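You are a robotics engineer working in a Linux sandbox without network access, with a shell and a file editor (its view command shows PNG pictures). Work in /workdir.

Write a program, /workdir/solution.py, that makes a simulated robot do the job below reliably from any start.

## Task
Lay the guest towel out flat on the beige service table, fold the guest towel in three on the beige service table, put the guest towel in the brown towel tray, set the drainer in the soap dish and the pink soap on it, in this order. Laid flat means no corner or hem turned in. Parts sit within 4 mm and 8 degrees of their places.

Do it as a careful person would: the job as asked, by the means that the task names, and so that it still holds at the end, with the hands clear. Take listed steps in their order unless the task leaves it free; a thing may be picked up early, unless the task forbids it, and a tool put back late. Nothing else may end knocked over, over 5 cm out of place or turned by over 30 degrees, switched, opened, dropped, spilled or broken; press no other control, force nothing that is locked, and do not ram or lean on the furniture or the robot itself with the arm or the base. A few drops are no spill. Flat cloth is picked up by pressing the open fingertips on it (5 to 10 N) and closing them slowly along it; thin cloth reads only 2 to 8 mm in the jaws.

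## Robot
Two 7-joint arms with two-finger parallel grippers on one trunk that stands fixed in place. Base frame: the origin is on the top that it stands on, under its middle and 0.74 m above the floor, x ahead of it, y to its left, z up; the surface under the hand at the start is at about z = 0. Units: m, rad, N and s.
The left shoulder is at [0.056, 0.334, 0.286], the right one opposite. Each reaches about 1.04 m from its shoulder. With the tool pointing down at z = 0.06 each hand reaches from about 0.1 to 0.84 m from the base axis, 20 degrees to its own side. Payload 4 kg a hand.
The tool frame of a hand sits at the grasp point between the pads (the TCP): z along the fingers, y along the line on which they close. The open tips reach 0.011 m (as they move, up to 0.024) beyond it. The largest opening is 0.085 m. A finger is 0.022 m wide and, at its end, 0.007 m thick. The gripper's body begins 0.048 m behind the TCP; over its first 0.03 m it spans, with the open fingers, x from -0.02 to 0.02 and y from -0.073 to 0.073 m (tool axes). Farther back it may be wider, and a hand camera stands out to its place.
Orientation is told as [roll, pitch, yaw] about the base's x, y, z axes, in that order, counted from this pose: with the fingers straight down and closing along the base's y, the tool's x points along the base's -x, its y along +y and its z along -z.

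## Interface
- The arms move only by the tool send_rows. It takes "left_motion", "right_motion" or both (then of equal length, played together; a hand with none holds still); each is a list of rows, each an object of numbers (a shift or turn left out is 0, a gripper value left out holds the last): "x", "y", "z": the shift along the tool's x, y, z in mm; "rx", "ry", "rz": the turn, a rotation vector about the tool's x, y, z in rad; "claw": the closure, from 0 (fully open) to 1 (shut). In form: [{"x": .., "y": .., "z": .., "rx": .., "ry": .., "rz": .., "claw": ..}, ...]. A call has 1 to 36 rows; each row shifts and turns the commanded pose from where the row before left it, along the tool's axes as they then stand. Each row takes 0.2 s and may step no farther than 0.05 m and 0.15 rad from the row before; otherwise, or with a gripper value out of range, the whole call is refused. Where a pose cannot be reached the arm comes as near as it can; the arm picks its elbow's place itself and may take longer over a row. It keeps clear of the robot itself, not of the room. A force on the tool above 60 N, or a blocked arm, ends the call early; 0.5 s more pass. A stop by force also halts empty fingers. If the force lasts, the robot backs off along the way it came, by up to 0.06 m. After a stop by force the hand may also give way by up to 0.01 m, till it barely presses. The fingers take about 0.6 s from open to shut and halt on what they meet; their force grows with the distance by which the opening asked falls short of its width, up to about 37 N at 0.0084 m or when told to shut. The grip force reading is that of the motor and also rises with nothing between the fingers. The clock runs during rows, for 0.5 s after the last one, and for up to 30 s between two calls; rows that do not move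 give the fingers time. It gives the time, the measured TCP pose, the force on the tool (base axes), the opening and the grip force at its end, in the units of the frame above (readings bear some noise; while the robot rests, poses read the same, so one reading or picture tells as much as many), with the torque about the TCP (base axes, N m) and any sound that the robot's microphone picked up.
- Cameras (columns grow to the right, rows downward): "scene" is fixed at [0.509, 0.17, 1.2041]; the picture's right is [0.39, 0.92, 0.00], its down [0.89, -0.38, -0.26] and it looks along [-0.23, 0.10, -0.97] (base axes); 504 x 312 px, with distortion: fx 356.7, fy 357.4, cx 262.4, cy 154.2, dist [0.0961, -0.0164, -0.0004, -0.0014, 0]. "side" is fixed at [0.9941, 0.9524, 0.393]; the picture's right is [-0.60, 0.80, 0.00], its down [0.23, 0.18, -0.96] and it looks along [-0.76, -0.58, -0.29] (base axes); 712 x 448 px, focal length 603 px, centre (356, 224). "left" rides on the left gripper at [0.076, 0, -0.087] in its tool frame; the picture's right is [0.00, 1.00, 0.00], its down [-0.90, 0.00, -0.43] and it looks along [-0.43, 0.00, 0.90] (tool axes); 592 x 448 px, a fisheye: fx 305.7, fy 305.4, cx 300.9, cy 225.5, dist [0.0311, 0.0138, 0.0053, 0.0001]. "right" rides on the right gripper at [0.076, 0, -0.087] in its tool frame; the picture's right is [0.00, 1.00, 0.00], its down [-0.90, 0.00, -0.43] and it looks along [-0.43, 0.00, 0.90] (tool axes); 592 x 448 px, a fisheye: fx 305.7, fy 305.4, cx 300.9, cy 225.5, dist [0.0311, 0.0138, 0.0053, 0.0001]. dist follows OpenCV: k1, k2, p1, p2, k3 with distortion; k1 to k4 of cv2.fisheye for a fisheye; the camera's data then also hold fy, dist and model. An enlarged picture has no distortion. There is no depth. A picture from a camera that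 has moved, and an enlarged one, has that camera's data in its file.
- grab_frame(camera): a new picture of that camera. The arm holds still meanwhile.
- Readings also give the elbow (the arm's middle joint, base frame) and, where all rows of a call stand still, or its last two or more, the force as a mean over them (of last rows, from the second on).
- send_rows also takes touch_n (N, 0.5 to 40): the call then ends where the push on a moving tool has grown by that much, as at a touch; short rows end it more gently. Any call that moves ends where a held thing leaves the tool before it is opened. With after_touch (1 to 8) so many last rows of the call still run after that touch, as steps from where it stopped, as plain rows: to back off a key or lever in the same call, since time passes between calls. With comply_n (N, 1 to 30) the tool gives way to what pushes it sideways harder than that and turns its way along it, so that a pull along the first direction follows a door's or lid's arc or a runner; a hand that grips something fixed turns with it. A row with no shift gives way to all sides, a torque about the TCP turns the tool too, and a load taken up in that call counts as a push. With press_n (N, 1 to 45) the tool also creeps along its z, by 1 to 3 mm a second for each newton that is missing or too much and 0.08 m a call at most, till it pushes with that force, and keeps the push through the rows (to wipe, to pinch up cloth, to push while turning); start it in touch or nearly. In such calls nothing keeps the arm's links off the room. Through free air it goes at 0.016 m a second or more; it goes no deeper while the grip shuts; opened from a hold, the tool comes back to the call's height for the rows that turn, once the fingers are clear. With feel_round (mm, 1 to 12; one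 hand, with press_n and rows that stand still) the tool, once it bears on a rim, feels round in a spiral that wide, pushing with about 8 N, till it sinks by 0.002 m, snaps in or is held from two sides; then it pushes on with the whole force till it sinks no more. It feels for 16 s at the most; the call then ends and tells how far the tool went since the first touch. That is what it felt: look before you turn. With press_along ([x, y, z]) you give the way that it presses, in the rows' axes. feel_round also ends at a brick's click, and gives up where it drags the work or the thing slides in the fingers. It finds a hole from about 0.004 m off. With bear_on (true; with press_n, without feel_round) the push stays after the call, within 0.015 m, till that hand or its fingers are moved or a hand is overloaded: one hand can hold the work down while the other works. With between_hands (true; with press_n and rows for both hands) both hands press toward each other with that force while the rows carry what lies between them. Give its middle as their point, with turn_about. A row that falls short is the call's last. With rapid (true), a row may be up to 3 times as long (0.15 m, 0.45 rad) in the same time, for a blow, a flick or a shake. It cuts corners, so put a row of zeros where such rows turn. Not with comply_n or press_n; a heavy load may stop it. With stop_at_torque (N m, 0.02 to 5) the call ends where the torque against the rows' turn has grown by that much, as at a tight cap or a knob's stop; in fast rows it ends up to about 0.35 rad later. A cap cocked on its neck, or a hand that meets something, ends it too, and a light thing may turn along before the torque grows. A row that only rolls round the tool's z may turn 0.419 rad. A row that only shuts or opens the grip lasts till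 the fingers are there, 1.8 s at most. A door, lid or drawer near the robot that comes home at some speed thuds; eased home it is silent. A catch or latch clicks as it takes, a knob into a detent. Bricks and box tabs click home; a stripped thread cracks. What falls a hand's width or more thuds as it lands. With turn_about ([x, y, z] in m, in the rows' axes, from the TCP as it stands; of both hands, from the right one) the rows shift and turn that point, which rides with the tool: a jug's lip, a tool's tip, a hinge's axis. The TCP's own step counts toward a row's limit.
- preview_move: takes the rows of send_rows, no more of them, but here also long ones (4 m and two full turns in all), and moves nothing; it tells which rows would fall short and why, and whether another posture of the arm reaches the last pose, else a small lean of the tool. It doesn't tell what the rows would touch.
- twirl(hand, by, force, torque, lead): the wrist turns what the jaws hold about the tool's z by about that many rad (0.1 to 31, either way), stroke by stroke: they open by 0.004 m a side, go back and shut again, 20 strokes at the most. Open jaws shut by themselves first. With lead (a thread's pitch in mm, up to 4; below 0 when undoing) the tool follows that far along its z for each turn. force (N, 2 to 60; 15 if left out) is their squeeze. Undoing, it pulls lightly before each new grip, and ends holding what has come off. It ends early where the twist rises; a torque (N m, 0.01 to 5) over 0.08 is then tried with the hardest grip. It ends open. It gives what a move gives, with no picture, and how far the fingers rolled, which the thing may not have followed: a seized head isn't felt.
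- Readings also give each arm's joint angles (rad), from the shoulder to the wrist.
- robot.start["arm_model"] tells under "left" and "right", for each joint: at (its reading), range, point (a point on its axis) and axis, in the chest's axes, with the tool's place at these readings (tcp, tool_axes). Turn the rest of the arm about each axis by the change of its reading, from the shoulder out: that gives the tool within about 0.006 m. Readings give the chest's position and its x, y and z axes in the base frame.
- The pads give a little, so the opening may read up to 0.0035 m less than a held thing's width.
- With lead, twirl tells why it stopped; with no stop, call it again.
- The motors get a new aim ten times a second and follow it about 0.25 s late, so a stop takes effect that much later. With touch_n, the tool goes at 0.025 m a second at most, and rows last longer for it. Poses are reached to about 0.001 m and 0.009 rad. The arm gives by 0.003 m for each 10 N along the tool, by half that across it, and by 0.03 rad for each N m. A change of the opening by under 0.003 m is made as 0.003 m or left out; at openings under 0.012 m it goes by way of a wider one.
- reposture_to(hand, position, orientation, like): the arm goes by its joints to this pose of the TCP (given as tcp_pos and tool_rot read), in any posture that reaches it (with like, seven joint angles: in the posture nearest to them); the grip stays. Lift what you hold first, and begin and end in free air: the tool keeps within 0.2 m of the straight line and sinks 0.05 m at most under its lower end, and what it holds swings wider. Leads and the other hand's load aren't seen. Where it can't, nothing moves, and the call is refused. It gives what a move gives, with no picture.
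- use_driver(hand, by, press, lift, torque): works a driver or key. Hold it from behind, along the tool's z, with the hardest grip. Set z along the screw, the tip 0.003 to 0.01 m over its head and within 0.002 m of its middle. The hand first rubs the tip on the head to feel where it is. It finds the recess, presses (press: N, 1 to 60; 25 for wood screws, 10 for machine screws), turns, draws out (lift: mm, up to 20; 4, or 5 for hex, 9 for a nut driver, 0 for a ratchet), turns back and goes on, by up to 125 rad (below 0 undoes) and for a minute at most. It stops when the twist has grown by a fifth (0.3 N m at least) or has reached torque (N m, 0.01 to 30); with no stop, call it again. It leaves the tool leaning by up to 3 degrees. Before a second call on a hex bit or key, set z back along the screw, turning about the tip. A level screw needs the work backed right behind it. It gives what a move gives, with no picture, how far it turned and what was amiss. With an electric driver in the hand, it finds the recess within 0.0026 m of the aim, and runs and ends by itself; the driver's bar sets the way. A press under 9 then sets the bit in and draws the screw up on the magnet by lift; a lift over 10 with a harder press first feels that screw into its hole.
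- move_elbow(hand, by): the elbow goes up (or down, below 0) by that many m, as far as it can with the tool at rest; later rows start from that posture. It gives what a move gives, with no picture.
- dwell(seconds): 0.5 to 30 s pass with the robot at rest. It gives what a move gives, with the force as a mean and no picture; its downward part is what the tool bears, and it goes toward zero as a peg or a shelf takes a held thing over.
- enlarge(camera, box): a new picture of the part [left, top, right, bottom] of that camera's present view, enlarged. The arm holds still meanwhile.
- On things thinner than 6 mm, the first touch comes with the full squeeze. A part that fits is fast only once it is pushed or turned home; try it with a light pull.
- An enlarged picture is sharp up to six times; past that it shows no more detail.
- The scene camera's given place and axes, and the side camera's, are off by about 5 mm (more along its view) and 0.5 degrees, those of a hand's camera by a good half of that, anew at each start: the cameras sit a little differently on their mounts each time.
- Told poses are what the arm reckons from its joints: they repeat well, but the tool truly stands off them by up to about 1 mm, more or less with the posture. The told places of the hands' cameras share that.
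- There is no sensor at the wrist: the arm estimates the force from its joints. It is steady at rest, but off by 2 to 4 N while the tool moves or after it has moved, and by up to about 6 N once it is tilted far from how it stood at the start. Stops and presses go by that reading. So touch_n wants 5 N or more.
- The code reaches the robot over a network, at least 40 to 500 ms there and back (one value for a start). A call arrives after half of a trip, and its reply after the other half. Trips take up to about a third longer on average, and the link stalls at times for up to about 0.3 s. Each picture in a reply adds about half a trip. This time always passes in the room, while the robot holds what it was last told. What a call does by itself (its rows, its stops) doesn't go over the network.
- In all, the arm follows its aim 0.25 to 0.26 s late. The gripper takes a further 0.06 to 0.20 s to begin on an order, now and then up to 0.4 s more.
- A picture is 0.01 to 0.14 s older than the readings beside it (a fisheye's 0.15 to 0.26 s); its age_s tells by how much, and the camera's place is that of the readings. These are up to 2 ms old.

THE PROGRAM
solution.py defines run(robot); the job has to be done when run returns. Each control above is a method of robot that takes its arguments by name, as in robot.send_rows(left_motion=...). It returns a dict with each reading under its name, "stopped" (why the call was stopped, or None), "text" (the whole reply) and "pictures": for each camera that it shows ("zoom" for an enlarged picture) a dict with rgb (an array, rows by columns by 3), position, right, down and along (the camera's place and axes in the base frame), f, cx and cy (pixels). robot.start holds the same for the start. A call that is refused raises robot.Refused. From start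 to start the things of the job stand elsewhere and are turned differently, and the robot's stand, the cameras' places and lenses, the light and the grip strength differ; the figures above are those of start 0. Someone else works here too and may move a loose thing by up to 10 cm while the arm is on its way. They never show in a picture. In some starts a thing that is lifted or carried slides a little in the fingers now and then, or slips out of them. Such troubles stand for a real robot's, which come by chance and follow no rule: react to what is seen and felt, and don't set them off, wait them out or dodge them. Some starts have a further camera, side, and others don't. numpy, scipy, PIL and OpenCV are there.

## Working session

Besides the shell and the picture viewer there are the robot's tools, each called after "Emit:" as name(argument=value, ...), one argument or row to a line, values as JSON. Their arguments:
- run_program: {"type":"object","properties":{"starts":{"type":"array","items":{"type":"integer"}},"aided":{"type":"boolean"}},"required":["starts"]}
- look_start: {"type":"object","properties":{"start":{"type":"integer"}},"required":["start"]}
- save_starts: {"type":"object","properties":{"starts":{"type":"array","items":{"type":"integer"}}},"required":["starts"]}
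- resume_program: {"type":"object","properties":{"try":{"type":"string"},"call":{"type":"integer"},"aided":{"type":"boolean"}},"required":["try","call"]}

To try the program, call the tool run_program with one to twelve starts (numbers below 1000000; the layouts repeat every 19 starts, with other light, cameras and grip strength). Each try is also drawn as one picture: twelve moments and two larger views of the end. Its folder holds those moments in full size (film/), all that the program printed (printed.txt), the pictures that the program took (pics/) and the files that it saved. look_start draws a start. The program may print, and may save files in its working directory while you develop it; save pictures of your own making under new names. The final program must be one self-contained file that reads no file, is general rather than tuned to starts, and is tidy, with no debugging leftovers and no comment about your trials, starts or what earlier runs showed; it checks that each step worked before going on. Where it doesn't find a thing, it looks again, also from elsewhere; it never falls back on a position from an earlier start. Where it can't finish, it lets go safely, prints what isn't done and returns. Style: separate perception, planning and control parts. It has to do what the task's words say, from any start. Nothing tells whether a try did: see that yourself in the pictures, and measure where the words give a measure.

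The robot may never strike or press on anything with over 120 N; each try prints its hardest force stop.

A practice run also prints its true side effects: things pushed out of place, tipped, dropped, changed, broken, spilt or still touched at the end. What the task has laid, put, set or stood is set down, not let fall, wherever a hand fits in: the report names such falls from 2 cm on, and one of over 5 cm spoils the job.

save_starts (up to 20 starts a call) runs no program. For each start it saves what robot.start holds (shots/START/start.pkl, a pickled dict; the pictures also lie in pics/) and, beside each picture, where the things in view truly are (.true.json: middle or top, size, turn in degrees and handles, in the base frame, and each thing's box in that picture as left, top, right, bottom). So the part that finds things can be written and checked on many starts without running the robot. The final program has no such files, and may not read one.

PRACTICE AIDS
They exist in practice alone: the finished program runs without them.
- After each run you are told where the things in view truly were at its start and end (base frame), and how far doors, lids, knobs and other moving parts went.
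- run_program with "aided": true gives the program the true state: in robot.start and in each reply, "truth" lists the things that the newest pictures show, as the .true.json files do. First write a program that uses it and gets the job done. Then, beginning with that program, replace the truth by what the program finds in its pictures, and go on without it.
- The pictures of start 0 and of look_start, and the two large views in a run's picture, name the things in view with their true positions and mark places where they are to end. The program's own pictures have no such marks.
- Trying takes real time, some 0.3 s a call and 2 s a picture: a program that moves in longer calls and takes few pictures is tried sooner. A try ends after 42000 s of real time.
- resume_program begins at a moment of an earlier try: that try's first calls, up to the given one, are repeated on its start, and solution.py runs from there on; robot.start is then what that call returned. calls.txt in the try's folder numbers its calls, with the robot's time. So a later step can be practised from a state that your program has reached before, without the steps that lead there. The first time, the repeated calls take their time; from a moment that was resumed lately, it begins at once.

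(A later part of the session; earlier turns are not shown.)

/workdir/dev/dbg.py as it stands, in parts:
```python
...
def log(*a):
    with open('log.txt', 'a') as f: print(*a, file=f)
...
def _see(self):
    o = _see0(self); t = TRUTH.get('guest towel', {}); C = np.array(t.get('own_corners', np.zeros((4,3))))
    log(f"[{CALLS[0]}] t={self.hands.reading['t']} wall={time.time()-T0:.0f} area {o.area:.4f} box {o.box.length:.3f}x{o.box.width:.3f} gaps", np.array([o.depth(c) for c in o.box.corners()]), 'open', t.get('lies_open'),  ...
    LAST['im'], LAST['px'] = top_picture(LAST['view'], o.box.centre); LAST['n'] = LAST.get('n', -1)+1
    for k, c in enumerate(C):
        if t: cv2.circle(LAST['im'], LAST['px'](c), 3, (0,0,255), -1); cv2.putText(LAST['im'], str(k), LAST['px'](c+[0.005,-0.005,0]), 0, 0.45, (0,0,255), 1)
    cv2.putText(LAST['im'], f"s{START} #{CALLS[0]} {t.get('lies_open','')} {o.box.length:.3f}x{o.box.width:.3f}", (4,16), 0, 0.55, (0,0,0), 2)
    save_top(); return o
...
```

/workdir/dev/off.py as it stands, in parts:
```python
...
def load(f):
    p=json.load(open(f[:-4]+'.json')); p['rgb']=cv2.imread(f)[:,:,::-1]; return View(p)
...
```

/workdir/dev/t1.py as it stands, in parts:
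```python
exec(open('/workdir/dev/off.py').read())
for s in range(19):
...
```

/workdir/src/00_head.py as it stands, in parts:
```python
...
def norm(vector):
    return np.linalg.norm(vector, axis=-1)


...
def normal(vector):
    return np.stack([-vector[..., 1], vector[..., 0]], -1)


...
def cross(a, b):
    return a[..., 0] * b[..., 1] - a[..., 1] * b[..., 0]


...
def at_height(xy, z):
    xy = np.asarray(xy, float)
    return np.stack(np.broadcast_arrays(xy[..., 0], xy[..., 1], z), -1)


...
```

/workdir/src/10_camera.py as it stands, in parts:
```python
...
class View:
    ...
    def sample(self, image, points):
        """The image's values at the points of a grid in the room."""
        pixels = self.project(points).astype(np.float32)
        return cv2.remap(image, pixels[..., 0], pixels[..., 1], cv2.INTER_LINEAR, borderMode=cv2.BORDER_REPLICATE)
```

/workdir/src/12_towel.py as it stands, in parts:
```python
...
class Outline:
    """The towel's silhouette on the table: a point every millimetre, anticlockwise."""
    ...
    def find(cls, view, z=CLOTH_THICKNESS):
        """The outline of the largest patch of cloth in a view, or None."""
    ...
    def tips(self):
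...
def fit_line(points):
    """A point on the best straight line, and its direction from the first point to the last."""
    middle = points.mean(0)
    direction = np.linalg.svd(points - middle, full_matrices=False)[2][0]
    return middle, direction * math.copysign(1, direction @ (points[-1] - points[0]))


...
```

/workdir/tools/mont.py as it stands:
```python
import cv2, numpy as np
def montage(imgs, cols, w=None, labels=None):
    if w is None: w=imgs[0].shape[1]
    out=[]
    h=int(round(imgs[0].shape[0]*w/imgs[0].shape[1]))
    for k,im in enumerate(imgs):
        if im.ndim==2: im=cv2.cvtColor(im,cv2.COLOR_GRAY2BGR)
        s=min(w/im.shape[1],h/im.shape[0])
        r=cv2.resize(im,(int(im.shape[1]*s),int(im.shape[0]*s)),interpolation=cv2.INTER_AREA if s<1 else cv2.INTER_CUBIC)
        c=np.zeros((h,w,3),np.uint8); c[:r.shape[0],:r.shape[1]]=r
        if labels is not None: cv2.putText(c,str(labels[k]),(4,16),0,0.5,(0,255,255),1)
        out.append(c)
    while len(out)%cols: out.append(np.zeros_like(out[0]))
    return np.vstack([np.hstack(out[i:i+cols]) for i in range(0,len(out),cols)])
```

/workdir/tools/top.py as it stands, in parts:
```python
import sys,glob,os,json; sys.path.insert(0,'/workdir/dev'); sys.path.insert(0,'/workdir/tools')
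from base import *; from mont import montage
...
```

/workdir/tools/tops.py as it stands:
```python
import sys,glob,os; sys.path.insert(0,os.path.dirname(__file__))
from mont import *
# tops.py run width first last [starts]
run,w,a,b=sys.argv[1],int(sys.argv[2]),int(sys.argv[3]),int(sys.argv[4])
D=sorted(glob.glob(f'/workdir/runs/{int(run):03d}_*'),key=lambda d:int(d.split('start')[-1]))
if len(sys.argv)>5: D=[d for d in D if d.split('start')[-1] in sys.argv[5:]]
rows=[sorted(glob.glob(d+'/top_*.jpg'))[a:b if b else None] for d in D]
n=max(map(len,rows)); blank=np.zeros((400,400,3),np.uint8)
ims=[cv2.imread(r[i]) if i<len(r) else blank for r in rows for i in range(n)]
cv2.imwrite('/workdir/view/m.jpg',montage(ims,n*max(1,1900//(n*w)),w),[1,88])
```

Emit:
run_program(
  starts=[1,2,5,7,14,18],
  aided=true,
)

```text
start 1: the program crashed; ended at 45 s after 15 calls; force stops 0; side effects: none; picture: runs/012_start1/film.png
truly, at the start (base frame, m): guest towel middle [0.288, 0.183, 0.024], its own corners [[0.411, 0.2, 0.007], [0.35, 0.286, 0.007], [0.164, 0.192, 0.024], [0.203, 0.074, 0.048]], 27% lying open; beige service table top [0.33, -0.15, 0.0], turned 90.0 degrees; towel tray top [0.489, -0.467, 0.004], turned 72.0 degrees; soap drainer middle [0.58, 0.214, 0.014], turned 180.0 degrees; guest soap middle [0.58, 0.294, 0.015], turned 180.0 degrees; laundry tub middle [0.287, 0.185, 0.033], turned 117.0 degrees; soap dish middle [0.58, 0.12, 0.012], turned 180.0 degrees; soap tray middle [0.58, 0.2, 0.006], turned 90.0 degrees
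truly, at the end (base frame, m): guest towel middle [0.234, -0.121, 0.022], its own corners [[0.359, -0.156, 0.003], [0.257, -0.05, 0.028], [0.366, -0.09, 0.003], [0.321, -0.115, 0.003]], 27% lying open; beige service table top [0.33, -0.15, 0.0], turned 90.0 degrees; towel tray top [0.489, -0.467, 0.004], turned 72.0 degrees; soap drainer middle [0.58, 0.214, 0.014], turned 180.0 degrees; guest soap middle [0.58, 0.294, 0.015], turned 180.0 degrees; laundry tub middle [0.293, 0.187, 0.033], turned 116.0 degrees; brown towel tray middle [0.489, -0.467, 0.011], turned 72.0 degrees
Trying again: a hand fell short
Traceback (most recent call last):
  File "solution.py", line 1056, in lay_flat
    self.spread(towel)
    ~~~~~~~~~~~^^^^^^^
  File "solution.py", line 1039, in spread
    plan = self.handle_cloth(towel, hold.grips, lambda grips: self.planner.lay(replace(hold, grips=grips), places))
  File "solution.py", line 1114, in _handle
    return _handle0(self, outline, grips, made, *a, **k)
  File "solution.py", line 1017, in handle_cloth
    self.hands.move({hand: poses[1:] for hand, poses in plan["carry"].items()})
    ~~~~~~~~~~~~~~~^^^^^^^^^^^^^^^^^^^^^^^^^^^^^^^^^^^^^^^^^^^^^^^^^^^^^^^^^^^^
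  File "solution.py", line 1125, in _move
    return _move0(self, paths, *a, **k)
  File "solution.py", line 906, in move
    raise Setback(reply["stopped"] or "a hand fell short")
<run_path>.Setback: a hand fell short

During handling of the above exception, another exception occurred:

Traceback (most recent call last):
  File "solution.py", line 1131, in run
    o = job.lay_flat(); print(job.history, o is not None)
  File "solution.py", line 1059, in lay_flat
    self.let_go()
    ~~~~~~~~~~~^^
  File "solution.py", line 1024, in let_go
    self.hands.move({h: altered(p, z=max(p[Z], HOVER)) for h, p in self.hands.aim.items()})
    ~~~~~~~~~~~~~~~^^^^^^^^^^^^^^^^^^^^^^^^^^^^^^^^^^^^^^^^^^^^^^^^^^^^^^^^^^^^^^^^^^^^^^^^
  File "solution.py", line 1125, in _move
    return _move0(self, paths, *a, **k)
  File "solution.py", line 906, in move
    raise Setback(reply["stopped"] or "a hand fell short")
<run_path>.Setback: a hand fell short

start 2: the program ran to its end; ended at 216 s after 90 calls; force stops 0; side effects: none; picture: runs/012_start2/film.png
truly, at the start (base frame, m): guest towel middle [0.278, 0.201, 0.024], its own corners [[0.39, 0.149, 0.007], [0.385, 0.254, 0.007], [0.179, 0.276, 0.024], [0.147, 0.156, 0.048]], 26% lying open; beige service table top [0.33, -0.15, 0.0], turned 90.0 degrees; towel tray top [0.469, -0.415, 0.004], turned 92.0 degrees; soap drainer middle [0.58, 0.214, 0.014], turned 180.0 degrees; guest soap middle [0.58, 0.294, 0.015], turned 180.0 degrees; laundry tub middle [0.277, 0.203, 0.033], turned 84.0 degrees; soap dish middle [0.58, 0.12, 0.012], turned 180.0 degrees; soap tray middle [0.58, 0.2, 0.006], turned 90.0 degrees
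truly, at the end (base frame, m): guest towel middle [0.485, -0.13, 0.012], its own corners [[0.572, -0.222, 0.009], [0.359, -0.198, 0.008], [0.62, 0.035, 0.015], [0.422, 0.038, 0.015]], 46% lying open; beige service table top [0.33, -0.15, 0.0], turned 90.0 degrees; towel tray top [0.469, -0.415, 0.004], turned 92.0 degrees; soap drainer middle [0.58, 0.214, 0.014], turned 180.0 degrees; guest soap middle [0.58, 0.294, 0.015], turned 180.0 degrees; soap dish middle [0.58, 0.12, 0.012], turned 180.0 degrees; soap tray middle [0.58, 0.2, 0.006], turned 90.0 degrees; brown towel tray middle [0.469, -0.415, 0.011], turned 92.0 degrees; laundry tub middle [0.289, 0.202, 0.033], turned 84.0 degrees
Trying again: the towel is out of reach
Trying again: the load slipped out of the fingers
['bunch', 'tip', 'diagonal', 'tip', 'diagonal', 'edge'] False

start 5: the program ran to its end; ended at 210 s after 83 calls; force stops 0; side effects: none; picture: runs/012_start5/film.png
truly, at the start (base frame, m): guest towel middle [0.466, 0.4, 0.024], its own corners [[0.482, 0.277, 0.007], [0.568, 0.338, 0.007], [0.476, 0.524, 0.024], [0.357, 0.485, 0.048]], 26% lying open; beige service table top [0.269, 0.085, 0.0], turned 45.0 degrees; towel tray top [0.231, -0.206, 0.004], turned 44.0 degrees; soap drainer middle [0.703, 0.166, 0.014], turned 135.0 degrees; guest soap middle [0.759, 0.222, 0.015], turned 135.0 degrees; laundry tub middle [0.467, 0.401, 0.033], turned 26.0 degrees; brown towel tray middle [0.231, -0.206, 0.011], turned 44.0 degrees; soap dish middle [0.636, 0.099, 0.012], turned 135.0 degrees; soap tray middle [0.693, 0.156, 0.006], turned 45.0 degrees
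truly, at the end (base frame, m): guest towel middle [0.264, 0.225, 0.015], its own corners [[0.401, 0.053, 0.007], [0.295, 0.081, 0.003], [0.164, 0.263, 0.027], [0.258, 0.225, 0.025]], 33% lying open; beige service table top [0.269, 0.085, 0.0], turned 45.0 degrees; towel tray top [0.231, -0.206, 0.004], turned 44.0 degrees; soap drainer middle [0.703, 0.166, 0.014], turned 135.0 degrees; guest soap middle [0.759, 0.222, 0.015], turned 135.0 degrees; laundry tub middle [0.467, 0.401, 0.033], turned 26.0 degrees
Trying again: the towel is not where it was seen
Trying again: the towel is not where it was seen
Trying again: the load slipped out of the fingers
['bunch', 'tip', 'diagonal', 'tip', 'tip'] False

start 7: the program ran to its end; ended at 226 s after 93 calls; force stops 0; side effects: none; picture: runs/012_start7/film.png
truly, at the start (base frame, m): guest towel middle [0.306, 0.186, 0.024], its own corners [[0.411, 0.119, 0.007], [0.42, 0.224, 0.007], [0.218, 0.273, 0.024], [0.17, 0.158, 0.048]], 27% lying open; beige service table top [0.33, -0.15, 0.0], turned 90.0 degrees; towel tray top [0.466, -0.427, 0.004], turned 104.0 degrees; soap drainer middle [0.58, 0.214, 0.014], turned 180.0 degrees; guest soap middle [0.58, 0.294, 0.015], turned 180.0 degrees; laundry tub middle [0.306, 0.188, 0.033], turned 76.0 degrees; soap tray middle [0.58, 0.2, 0.006], turned 90.0 degrees; soap dish middle [0.58, 0.12, 0.012], turned 180.0 degrees; brown towel tray middle [0.466, -0.427, 0.011], turned 104.0 degrees
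truly, at the end (base frame, m): guest towel middle [0.346, -0.148, 0.004], its own corners [[0.528, 0.046, 0.003], [0.538, -0.221, 0.003], [0.172, -0.327, 0.007], [0.099, -0.082, 0.003]], 98% lying open; beige service table top [0.33, -0.15, 0.0], turned 90.0 degrees; towel tray top [0.466, -0.427, 0.004], turned 104.0 degrees; soap drainer middle [0.58, 0.214, 0.014], turned 180.0 degrees; guest soap middle [0.58, 0.294, 0.015], turned 180.0 degrees; brown towel tray middle [0.466, -0.427, 0.011], turned 104.0 degrees; soap dish middle [0.58, 0.12, 0.012], turned 180.0 degrees; soap tray middle [0.58, 0.2, 0.006], turned 90.0 degrees
Trying again: the towel is out of reach
['bunch', 'edge', 'edge', 'edge', 'tip', 'edge', 'edge'] False

start 14: the program ran to its end; ended at 248 s after 97 calls; force stops 0; side effects: none; picture: runs/012_start14/film.png
truly, at the start (base frame, m): guest towel middle [0.332, 0.214, 0.024], its own corners [[0.447, 0.168, 0.007], [0.436, 0.273, 0.007], [0.229, 0.283, 0.024], [0.204, 0.161, 0.048]], 26% lying open; beige service table top [0.33, -0.15, 0.0], turned 90.0 degrees; towel tray top [0.498, -0.501, 0.004], turned 100.0 degrees; soap drainer middle [0.58, 0.214, 0.014], turned 180.0 degrees; guest soap middle [0.58, 0.294, 0.015], turned 180.0 degrees; laundry tub middle [0.331, 0.216, 0.033], turned 87.0 degrees; soap dish middle [0.58, 0.12, 0.012], turned 180.0 degrees; soap tray middle [0.58, 0.2, 0.006], turned 90.0 degrees
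truly, at the end (base frame, m): guest towel middle [0.35, -0.195, 0.005], its own corners [[0.547, -0.286, 0.003], [0.531, -0.016, 0.003], [0.181, -0.117, 0.003], [0.179, -0.376, 0.005]], 88% lying open; beige service table top [0.33, -0.15, 0.0], turned 90.0 degrees; towel tray top [0.498, -0.501, 0.004], turned 100.0 degrees; soap drainer middle [0.58, 0.214, 0.014], turned 180.0 degrees; guest soap middle [0.58, 0.294, 0.015], turned 180.0 degrees; soap dish middle [0.58, 0.12, 0.012], turned 180.0 degrees; soap tray middle [0.58, 0.2, 0.006], turned 90.0 degrees; brown towel tray middle [0.498, -0.501, 0.011], turned 100.0 degrees; laundry tub middle [0.338, 0.216, 0.033], turned 87.0 degrees
['bunch', 'tip', 'diagonal', 'edge', 'tip', 'diagonal', 'edge', 'edge'] False

start 18: the program ran to its end; ended at 82 s after 51 calls; force stops 0; side effects: none; picture: runs/012_start18/film.png
truly, at the start (base frame, m): guest towel middle [0.255, 0.202, 0.024], its own corners [[0.359, 0.136, 0.007], [0.368, 0.241, 0.007], [0.166, 0.289, 0.024], [0.119, 0.174, 0.048]], 26% lying open; beige service table top [0.33, -0.15, 0.0], turned 90.0 degrees; towel tray top [0.495, -0.499, 0.004], turned 98.0 degrees; soap drainer middle [0.58, 0.214, 0.014], turned 180.0 degrees; guest soap middle [0.58, 0.294, 0.015], turned 180.0 degrees; soap tray middle [0.58, 0.2, 0.006], turned 90.0 degrees; laundry tub middle [0.254, 0.205, 0.033], turned 76.0 degrees; soap dish middle [0.58, 0.12, 0.012], turned 180.0 degrees
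truly, at the end (base frame, m): guest towel middle [0.255, 0.202, 0.024], its own corners [[0.359, 0.136, 0.007], [0.368, 0.241, 0.007], [0.166, 0.289, 0.024], [0.119, 0.174, 0.048]], 26% lying open; beige service table top [0.33, -0.15, 0.0], turned 90.0 degrees; towel tray top [0.495, -0.499, 0.004], turned 98.0 degrees; soap drainer middle [0.58, 0.214, 0.014], turned 180.0 degrees; guest soap middle [0.58, 0.294, 0.015], turned 180.0 degrees; laundry tub middle [0.254, 0.205, 0.033], turned 76.0 degrees; soap tray middle [0.58, 0.2, 0.006], turned 90.0 degrees; soap dish middle [0.58, 0.12, 0.012], turned 180.0 degrees
Trying again: the towel is not where it was seen
Trying again: the towel is out of reach
Trying again: the towel is not where it was seen
Trying again: the towel is not where it was seen
Trying again: the towel is not where it was seen
Trying again: the towel is not where it was seen
Trying again: the towel is not where it was seen
Trying again: the towel is not where it was seen
[] False
```

```bash
cd /workdir; python3 tools/tops.py 12 240 0 8 2 5 7 14; for s in 7 14; do echo == $s; grep -v shift runs/012_start$s/log.txt | cut -c1-210; done
```

```text
== 7
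[5] t=18.7 wall=49 area 0.0364 box 0.283x0.146 gaps [-0.003 -0.003 -0.039 -0.012] open 0.27 top 0.062 sides [0.105 0.209 0.127 0.248] cz [0.007 0.007 0.024 0.048]
     no plan [array([0.377, 0.171])]
     SETBACK the towel is out of reach {'left': 0.0851, 'right': 0.0851}
[11] t=27.2 wall=76 area 0.0366 box 0.302x0.150 gaps [-0.003 -0.004 -0.055 -0.016] open 0.27 top 0.062 sides [0.105 0.209 0.127 0.248] cz [0.007 0.007 0.024 0.048]
     pinch [16] touch z 0.0098 dt 2.9 [(0.0155, 0.0152, 21.4)]
     release [18] {'left': 0.0129}
[22] t=51.0 wall=319 area 0.0534 box 0.310x0.242 gaps [-0.029 -0.09  -0.005 -0.036] open 0.45 top 0.042 sides [0.213 0.186 0.182 0.1  ] cz [0.003 0.003 0.007 0.015]
     pinch [28] touch z 0.0029 0.0006 dt 2.2 [(0.0069, 0.0092, 20.4), (0.0032, 0.004, 21.5)]
     release [30] {'right': 0.0053, 'left': 0.0033}
[34] t=80.2 wall=516 area 0.0836 box 0.346x0.301 gaps [-0.035 -0.029 -0.062 -0.02 ] open 0.71 top 0.028 sides [0.219 0.247 0.267 0.263] cz [0.003 0.003 0.014 0.003]
     no plan [array([ 0.399, -0.283]), array([ 0.619, -0.218])]
     pinch [40] touch z 0.0032 0.0008 dt 2.2 [(0.0058, 0.0073, 15.0), (0.0034, 0.005, 21.6)]
     release [42] {'right': 0.0056, 'left': 0.004}
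[46] t=107.2 wall=744 area 0.0846 box 0.352x0.290 gaps [-0.025 -0.021 -0.066 -0.018] open 0.73 top 0.025 sides [0.204 0.252 0.265 0.264] cz [0.006 0.003 0.014 0.003]
     pinch [52] touch z 0.0032 0.0006 dt 6.4 [(0.006, 0.0069, 17.3), (0.0031, 0.0083, 6.5)]
     release [54] {'right': 0.0059, 'left': 0.004}
[58] t=141.6 wall=1011 area 0.0837 box 0.345x0.284 gaps [-0.021 -0.014 -0.054 -0.017] open 0.72 top 0.03 sides [0.192 0.257 0.263 0.242] cz [0.006 0.003 0.016 0.003]
     pinch [63] touch z 0.003 dt 2.2 [(0.0061, 0.0069, 12.2)]
     release [66] {'right': 0.0043}
[70] t=169.7 wall=1192 area 0.0617 box 0.381x0.273 gaps [-0.048 -0.058 -0.019 -0.148] open 0.53 top 0.042 sides [0.222 0.161 0.261 0.222] cz [0.003 0.014 0.003 0.009]
     pinch [76] touch z 0.0022 -0.0003 dt 2.3 [(0.0049, 0.0059, 16.4), (0.0029, 0.0056, 14.3)]
     release [78] {'right': 0.0053, 'left': 0.0053}
[82] t=197.4 wall=1364 area 0.1122 box 0.446x0.279 gaps [-0.013 -0.043 -0.007 -0.011] open 0.96 top 0.021 sides [0.271 0.37  0.265 0.444] cz [0.004 0.003 0.003 0.003]
     pinch [88] touch z 0.0012 0.0031 dt 2.6 [(0.0035, 0.0112, 20.3), (0.0062, 0.0129, 19.6)]
     release [91] {'right': 0.0063, 'left': 0.005}
== 14
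[5] t=18.5 wall=49 area 0.0359 box 0.285x0.147 gaps [-0.003 -0.003 -0.036 -0.013] open 0.26 top 0.062 sides [0.106 0.208 0.127 0.247] cz [0.007 0.007 0.024 0.048]
     pinch [10] touch z 0.0082 dt 2.5 [(0.0158, 0.014, 28.6)]
     release [12] {'left': 0.0116}
[16] t=44.3 wall=316 area 0.0443 box 0.299x0.219 gaps [-0.054 -0.037 -0.071 -0.057] open 0.35 top 0.053 sides [0.191 0.164 0.065 0.092] cz [0.003 0.006 0.014 0.005]
     pinch [21] touch z 0.0002 dt 6.3 [(0.0028, 0.006, 8.0)]
     release [23] {'left': 0.0036}
[27] t=72.3 wall=494 area 0.0438 box 0.457x0.145 gaps [-0.049 -0.07  -0.004 -0.06 ] open 0.39 top 0.041 sides [0.204 0.302 0.191 0.288] cz [0.003 0.006 0.008 0.006]
     pinch [33] touch z -0.0012 -0.0057 dt 6.4 [(0.0032, 0.0068, 22.2), (-0.0006, 0.006, 14.0)]
     release [35] {'right': 0.0068, 'left': 0.0048}
[39] t=104.7 wall=763 area 0.0591 box 0.475x0.183 gaps [-0.074 -0.108 -0.022 -0.01 ] open 0.51 top 0.04 sides [0.184 0.384 0.141 0.398] cz [0.003 0.006 0.003 0.004]
     pinch [45] touch z 0.0017 0.0022 dt 6.4 [(0.0038, 0.0072, 27.5), (0.0055, 0.0072, 5.8)]
     release [47] {'left': 0.0068, 'right': 0.0032}
[51] t=136.5 wall=1009 area 0.0585 box 0.370x0.254 gaps [-0.045 -0.05  -0.003 -0.026] open 0.51 top 0.049 sides [0.265 0.364 0.163 0.379] cz [0.003 0.003 0.003 0.003]
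     pinch [56] touch z 0.0061 dt 2.5 [(0.0085, 0.0044, 29.4)]
     release [58] {'left': 0.004}
[62] t=160.1 wall=1146 area 0.0602 box 0.493x0.210 gaps [-0.057 -0.139 -0.005 -0.089] open 0.5 top 0.038 sides [0.161 0.298 0.245 0.387] cz [0.007 0.016 0.005 0.017]
     pinch [68] touch z -0.0053 -0.0007 dt 3.2 [(-0.0004, 0.0048, 29.7), (0.0027, 0.0044, 29.8)]
     release [70] {'right': 0.0048, 'left': 0.004}
[74] t=186.9 wall=1348 area 0.0631 box 0.480x0.226 gaps [-0.001 -0.002 -0.101 -0.095] open 0.55 top 0.032 sides [0.254 0.406 0.19  0.436] cz [0.003 0.027 0.004 0.017]
     pinch [80] touch z 0.001 0.0007 dt 6.6 [(0.0041, 0.0076, 10.9), (0.0027, 0.0068, 4.1)]
     release [82] {'right': 0.0072, 'left': 0.004}
[86] t=217.5 wall=1597 area 0.0594 box 0.337x0.269 gaps [-0.006 -0.063 -0.032 -0.006] open 0.51 top 0.045 sides [0.272 0.367 0.176 0.39 ] cz [0.003 0.003 0.003 0.007]
     pinch [92] touch z 0.0026 0.0003 dt 6.5 [(0.0047, 0.0076, 4.7), (0.0026, 0.006, 9.5)]
     release [95] {'right': 0.0048, 'left': 0.0048}
```

View /workdir/view/m.jpg

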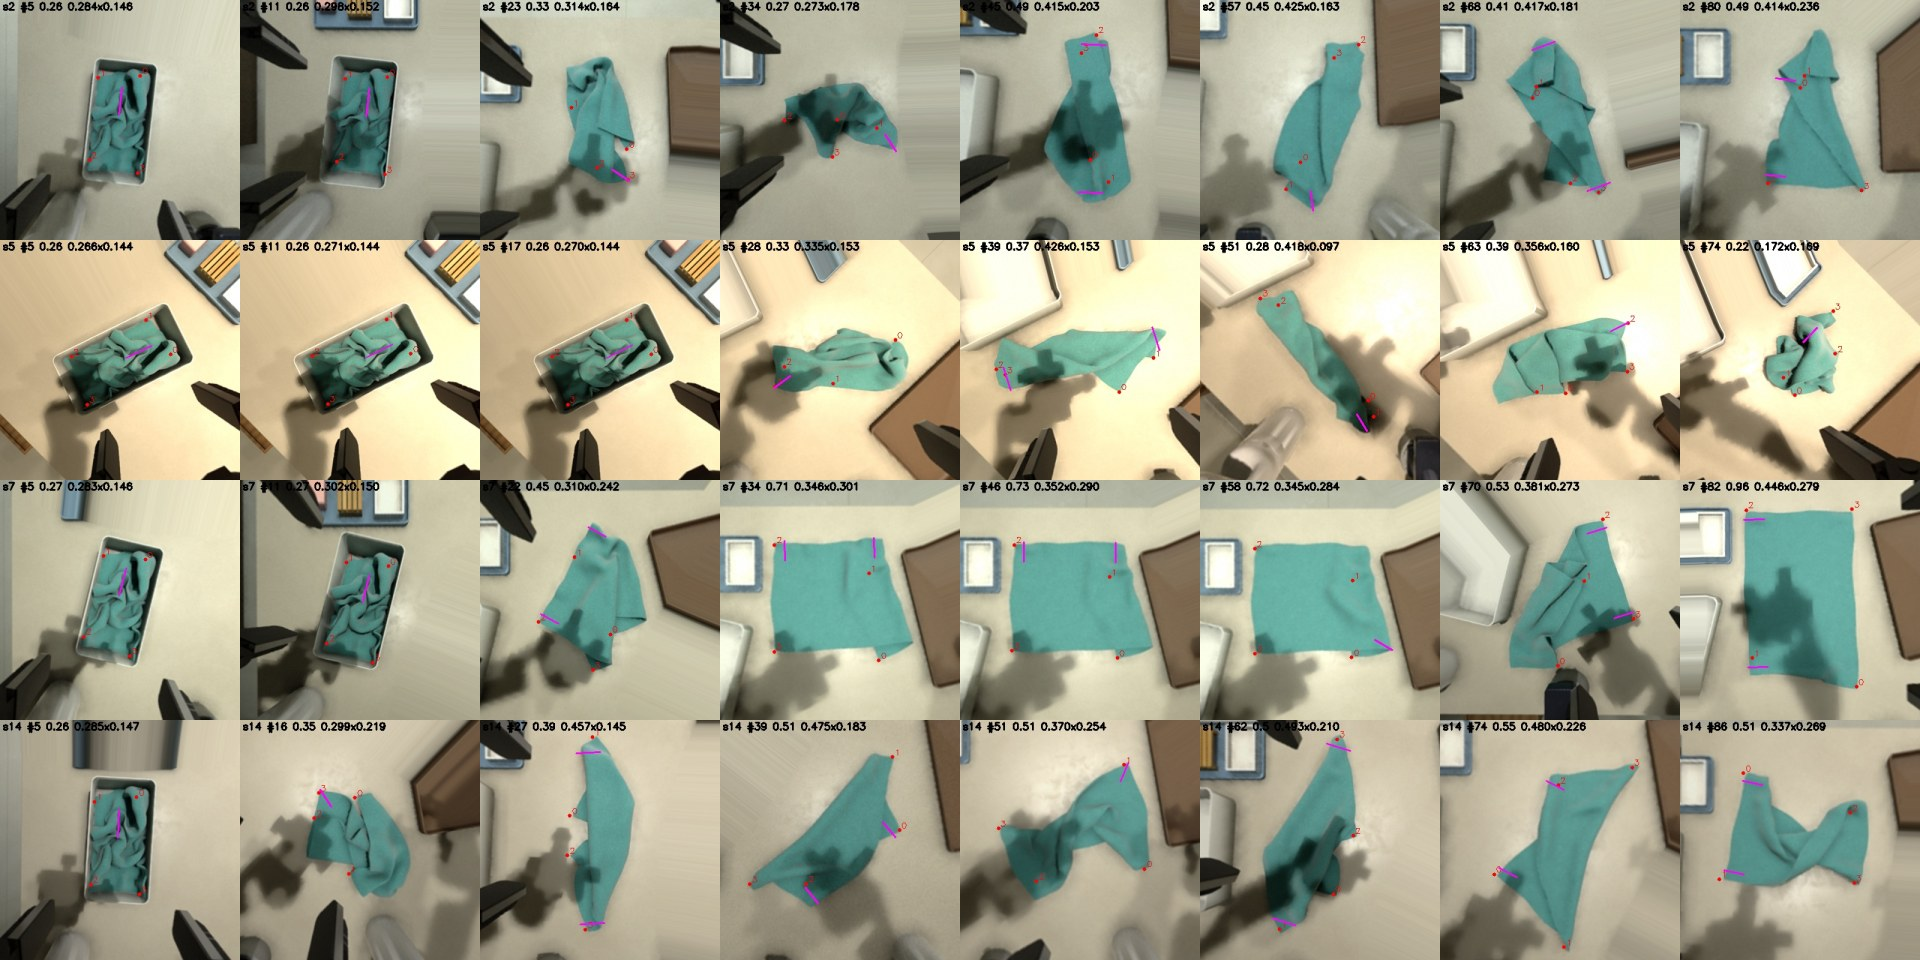

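```bash
cd /workdir; ls runs/012_start7/pics/*.png | tr '\n' ' ' | sed 's/runs\/012_start7\/pics\///g'; python3 - <<'E'
import sys,glob; sys.path.insert(0,'tools')
from mont import *
F=sorted(glob.glob('runs/012_start7/pics/*.png'))[4:]
G=sorted(glob.glob('runs/012_start2/pics/*.png'))[4:]
sel=[F[7],F[8],F[9],F[15],F[18],G[-3]]
cv2.imwrite('view/m.jpg',montage([cv2.imread(f)[:300,100:500] for f in sel],3,640,[f[5:] for f in sel]),[1,92])
E
```

```text
000_left.png 000_right.png 000_scene.png 000_side.png 005_scene.png 007_left.png 010_left.png 014_left.png 017_left.png 029_left.png 032_right.png 033_left.png 045_left.png 048_right.png 049_left.png 061_left.png 063_right.png 064_left.png 077_left.png 079_right.png 091_right.png 094_right.png 095_left.png 105_right.png 108_right.png 109_left.png 
```

View /workdir/view/m.jpg

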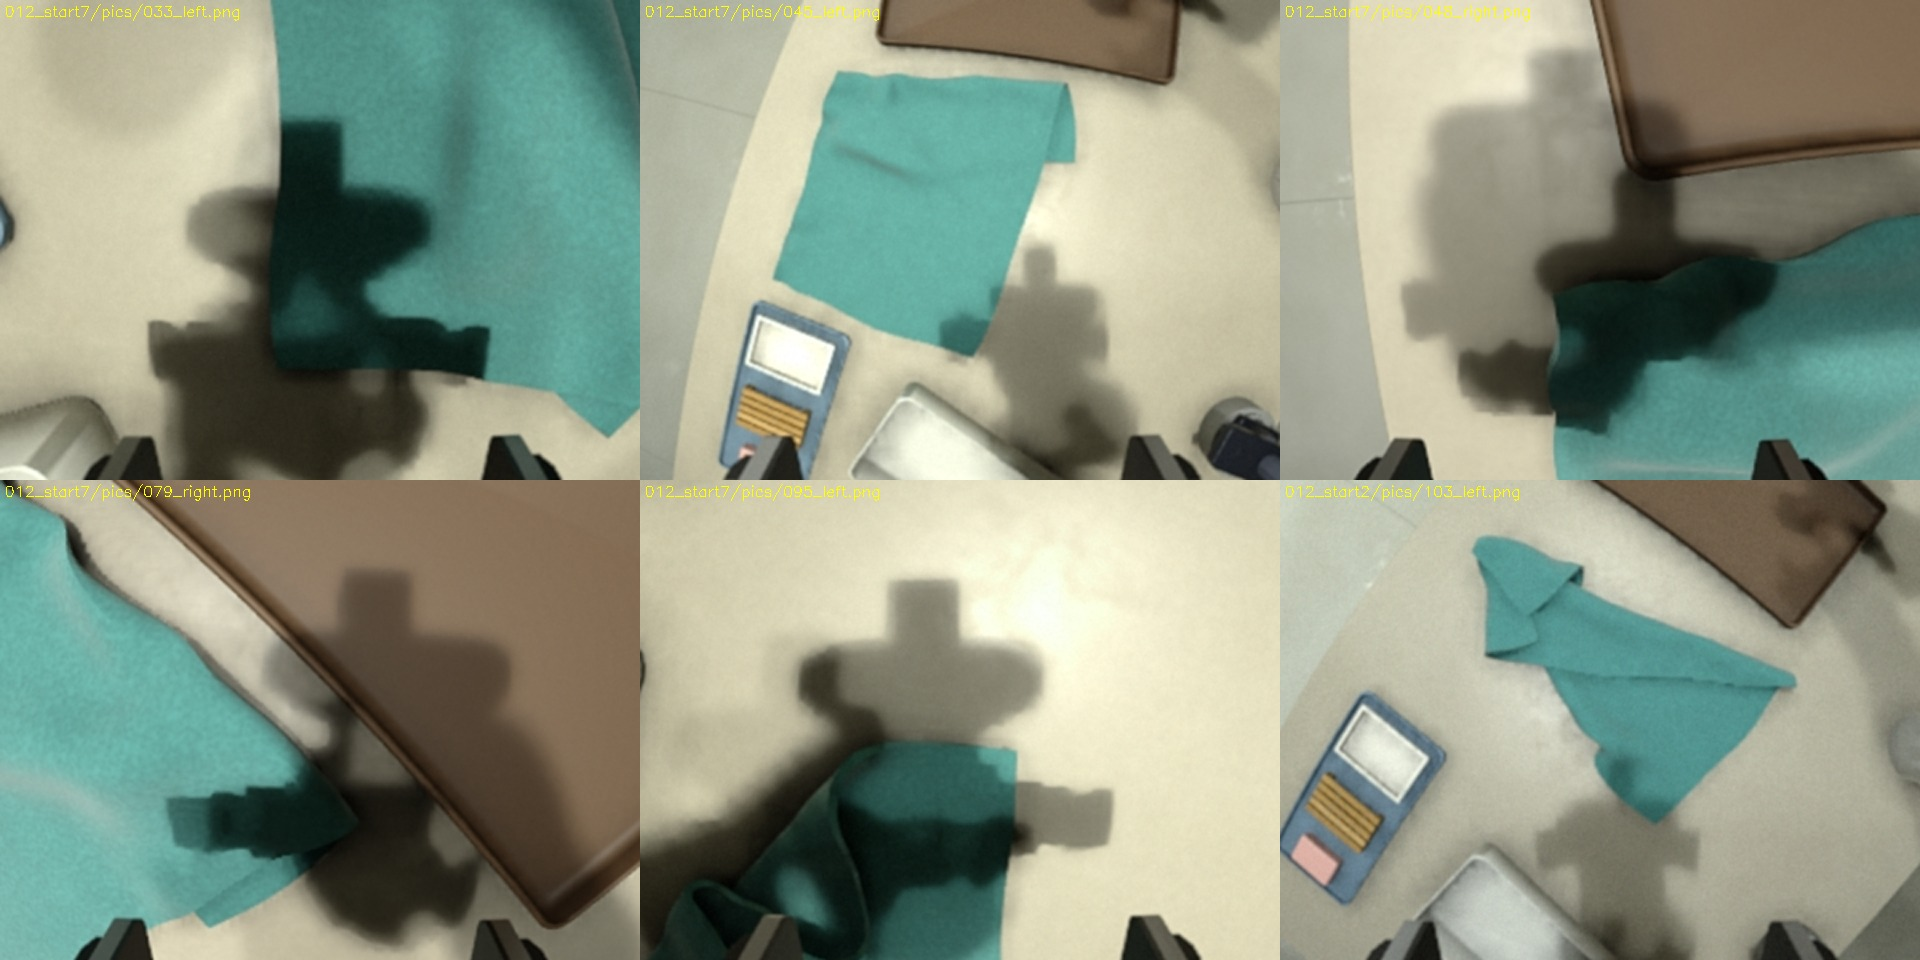

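```bash
cd /workdir; cat runs/012_start1/log.txt | cut -c1-420; tail -5 runs/012_start1/calls.txt; for s in 2 5 18; do echo == $s; grep -E "SETB|pinch|release|no plan" runs/012_start$s/log.txt | cut -c1-150 | head -18; done; ls runs/012_start1; python3 -c "import mujoco" ; which gcc cc g++ clang; python3 -c "import numba"; python3 -c "import sklearn"; python3 -c "import torch"
```

```text
[5] t=18.4 wall=47 area 0.0353 box 0.289x0.147 gaps [-0.04  -0.017 -0.003 -0.004] open 0.27 top 0.062 sides [0.105 0.209 0.127 0.247] cz [0.007 0.007 0.024 0.048]
     shift [array([-0.011,  0.011])] {'left': (array([0.321, 0.218, 0.005, 2.042, 0.   , 0.   ]), array([ 0.18 , -0.1  ,  0.012,  1.571,  0.   ,  0.   ]))}
     pinch [10] touch z 0.0052 dt 3.5 [(0.0123, 0.0133, 42.4)]
     SETBACK a hand fell short {'left': 0.0112, 'right': 0.0853}
     release [13] {'left': 0.0112, 'right': 0.0853}
11 31.6 s send_rows
12 39.5 s send_rows
13 40.6 s send_rows
14 43.4 s send_rows
15 44.6 s send_rows
== 2
     no plan [array([0.337, 0.199])]
     SETBACK the towel is out of reach {'left': 0.0853, 'right': 0.0853}
     pinch [16] touch z 0.0085 dt 2.4 [(0.0155, 0.0192, 19.8)]
     release [19] {'left': 0.0132}
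     pinch [28] touch z 0.0022 dt 6.3 [(0.005, 0.0076, 2.3)]
     SETBACK the load slipped out of the fingers {'left': 0.0, 'right': 0.0853}
     release [30] {'left': 0.0, 'right': 0.0853}
     pinch [39] touch z 0.0054 dt 2.1 [(0.0082, 0.0064, 17.0)]
     release [41] {'left': 0.0056}
     pinch [51] touch z 0.0025 0.002 dt 2.9 [(0.0069, 0.0092, 22.0), (0.0073, 0.0088, 21.7)]
     release [53] {'right': 0.0088, 'left': 0.0084}
     pinch [62] touch z 0.0063 dt 2.8 [(0.0086, 0.0088, 21.8)]
     release [64] {'left': 0.008}
     pinch [74] touch z 0.0013 0.0033 dt 2.9 [(0.006, 0.0152, 21.5), (0.0034, 0.0036, 22.0)]
     release [76] {'left': 0.0132, 'right': 0.0036}
     pinch [86] touch z 0.0081 0.0059 dt 6.7 [(0.0072, 0.0076, 3.2), (0.0039, 0.0084, 21.9)]
     release [88] {'right': 0.0024, 'left': 0.0032}
== 5
     SETBACK the towel is not where it was seen {'left': 0.0853, 'right': 0.0853}
     SETBACK the towel is not where it was seen {'left': 0.0853, 'right': 0.0848}
     pinch [22] touch z 0.0102 dt 3.6 [(0.015, 0.0124, 21.4)]
     release [24] {'left': 0.0107}
     pinch [33] touch z 0.0065 dt 2.6 [(0.0081, 0.008, 13.3)]
     release [35] {'left': 0.0067}
     pinch [45] touch z 0.0083 0.0053 dt 7.1 [(0.0122, 0.0097, 24.6), (0.003, 0.0067, 7.2)]
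     release [47] {'left': 0.0088, 'right': 0.004}
     no plan [array([0.36 , 0.391])]
     no plan [array([0.353, 0.392])]
     no plan [array([0.381, 0.328])]
     pinch [56] touch z 0.0134 dt 2.7 [(0.0152, 0.0092, 24.4)]
     release [59] {'right': 0.0071}
     pinch [68] touch z 0.002 dt 7.1 [(0.0046, 0.0053, 4.6)]
     SETBACK the load slipped out of the fingers {'left': 0.0853, 'right': 0.0}
     release [70] {'left': 0.0853, 'right': 0.0}
     pinch [79] touch z 0.0122 dt 2.1 [(0.0129, 0.0181, 23.9)]
     release [81] {'right': 0.0155}
== 18
     SETBACK the towel is not where it was seen {'left': 0.0852, 'right': 0.0852}
     no plan [array([0.306, 0.173])]
     SETBACK the towel is out of reach {'left': 0.0848, 'right': 0.0848}
     SETBACK the towel is not where it was seen {'left': 0.0852, 'right': 0.0852}
     SETBACK the towel is not where it was seen {'left': 0.0848, 'right': 0.0852}
     SETBACK the towel is not where it was seen {'left': 0.0852, 'right': 0.0848}
     SETBACK the towel is not where it was seen {'left': 0.0852, 'right': 0.0852}
     SETBACK the towel is not where it was seen {'left': 0.0852, 'right': 0.0848}
     SETBACK the towel is not where it was seen {'left': 0.0852, 'right': 0.0852}
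calls.txt
film
film.png
log.txt
pics
printed.txt
solution.py
top_00.jpgwhich: no gcc in (/usr/local/sbin:/usr/local/bin:/usr/sbin:/usr/bin:/sbin:/bin)
which: no cc in (/usr/local/sbin:/usr/local/bin:/usr/sbin:/usr/bin:/sbin:/bin)
which: no g++ in (/usr/local/sbin:/usr/local/bin:/usr/sbin:/usr/bin:/sbin:/bin)
which: no clang in (/usr/local/sbin:/usr/local/bin:/usr/sbin:/usr/bin:/sbin:/bin)
Traceback (most recent call last):
  File "<string>", line 1, in <module>
    import numba
ModuleNotFoundError: No module named 'numba'
Traceback (most recent call last):
  File "<string>", line 1, in <module>
    import sklearn
ModuleNotFoundError: No module named 'sklearn'
Traceback (most recent call last):
  File "<string>", line 1, in <module>
    import torch
ModuleNotFoundError: No module named 'torch'
```

```bash
cd /workdir; cat > dev/t2.py <<'E'
exec(open('/workdir/dev/off.py').read())
import re
rows=[]; crops=[]
for s in (2,5,7,14):
    d=f'/workdir/runs/012_start{s}'
    areas=re.findall(r'area (\S+) box (\S+)x',open(d+'/log.txt').read()); k=0
    for f in sorted(glob.glob(d+'/pics/*.png'))[5:]:
        v=load(f); o=Outline.find(v)
        if k>=len(areas) or o is None or not o.whole or f'{o.area:.4f}'!=areas[k][0]: continue
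        top=cv2.imread(f'{d}/top_{k:02d}.jpg').astype(int); k+=1
        if o.area<0.037 and k<4: continue
        red=((top[...,2]>200)&(top[...,1]<70)&(top[...,0]<70)).astype(np.uint8); red=cv2.erode(red,np.ones((4,4),np.uint8))
        ij=np.argwhere(red); R=o.box.centre+0.3-0.0015*ij
        lum=np.log(v.rgb[...,0]+8)
        for t in o.tips():
            dist=norm(R-t.place).min()
            sharp=norm(o.points-t.place).min(); res=[]; halo=[]
            for sg in (1,-1):
                P=o.points[(t.index+sg*np.arange(6,42))%len(o.points)]; m,dv=fit_line(P); res.append(np.abs(cross(dv,P-m)).max())
                out=-sg*normal(dv); G=P[:,None]+np.array([0.003,0.004,0.009,0.011])[None,:,None]*out
                I=v.sample(lum,at_height(G,0.0)); halo.append(np.median(I[:,2:].mean(1)-I[:,:2].mean(1)))
            rows.append((dist<0.013,s,k-1,round(math.degrees(t.angle)),round(sharp*1e3,1),round(max(res)*1e3,1),round(max(halo),2),round(min(halo),2)))
            X,Y=np.meshgrid(np.arange(-20,70)*0.001,np.arange(-45,45)*0.001,indexing='ij')
            im=v.sample(v.rgb,at_height(t.place+X[...,None]*t.inward+Y[...,None]*normal(t.inward),0.005))[...,::-1].astype(np.uint8)
            crops.append(im)
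sys.path.insert(0,'/workdir/tools'); from mont import montage
idx=[i for i,r in enumerate(rows) if r[3]<115]; idx.sort(key=lambda i:(not rows[i][0],rows[i][6]))
ims=[]
for i in idx:
    im=cv2.resize(crops[i],(135,135),interpolation=cv2.INTER_CUBIC); r=rows[i]
    cv2.putText(im,f'{r[3]} {r[4]} {r[5]}',(2,12),0,0.42,(0,0,255) if r[0] else (255,0,0),1); cv2.putText(im,f'{r[6]:.2f} {r[7]:.2f}',(2,130),0,0.42,(255,255,255),1); ims.append(im)
cv2.imwrite('/workdir/view/m.jpg',montage(ims,14),[1,92]); print(len(rows),len(idx))
E
python3 dev/t2.py
```

```text
Traceback (most recent call last):
  File "/workdir/dev/t2.py", line 16, in <module>
    dist=norm(R-t.place).min()
ValueError: zero-size array to reduction operation minimum which has no identity
```

View /workdir/view/m.jpg

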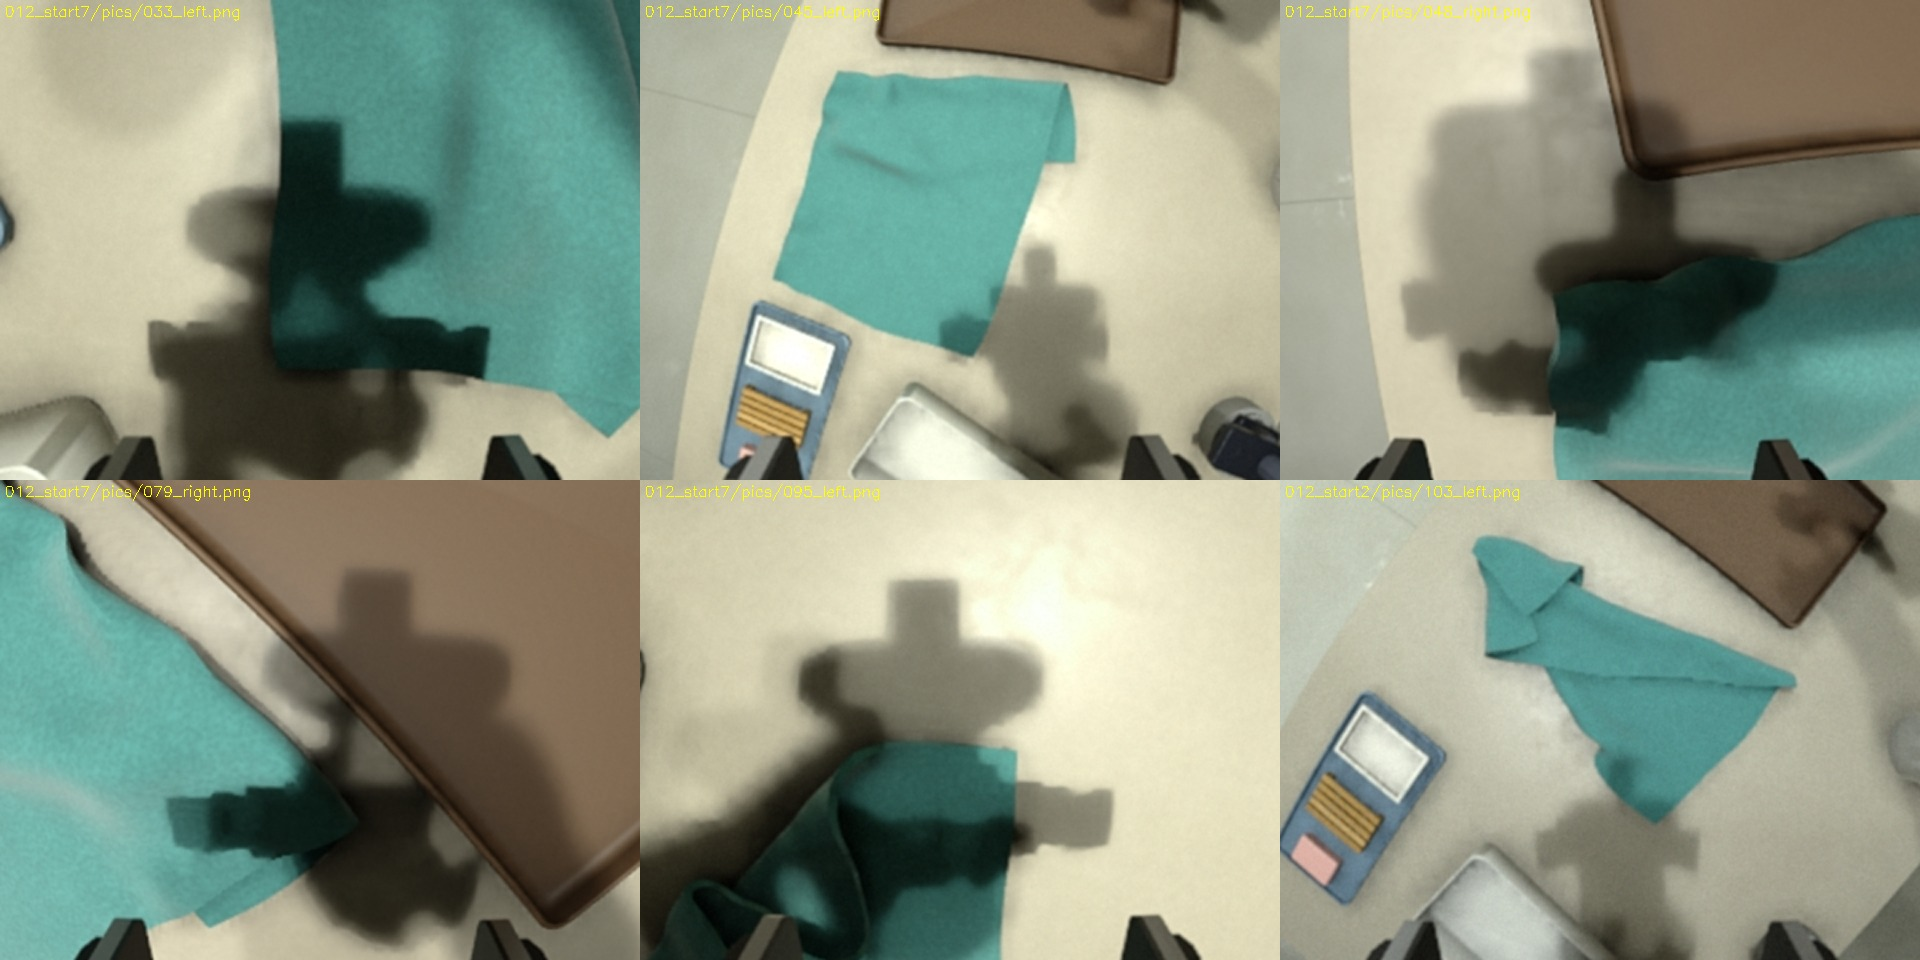

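```bash
cd /workdir; sed -i 's/red=((top\[...,2\]>200)&(top\[...,1\]<70)&(top\[...,0\]<70))/red=((top[...,2]-top[...,1]>110)\&(top[...,2]-top[...,0]>110))/; s/dist=norm(R-t.place).min()/dist=norm(R-t.place).min(initial=1)/' dev/t2.py; python3 dev/t2.py
```

```text
138 100
```

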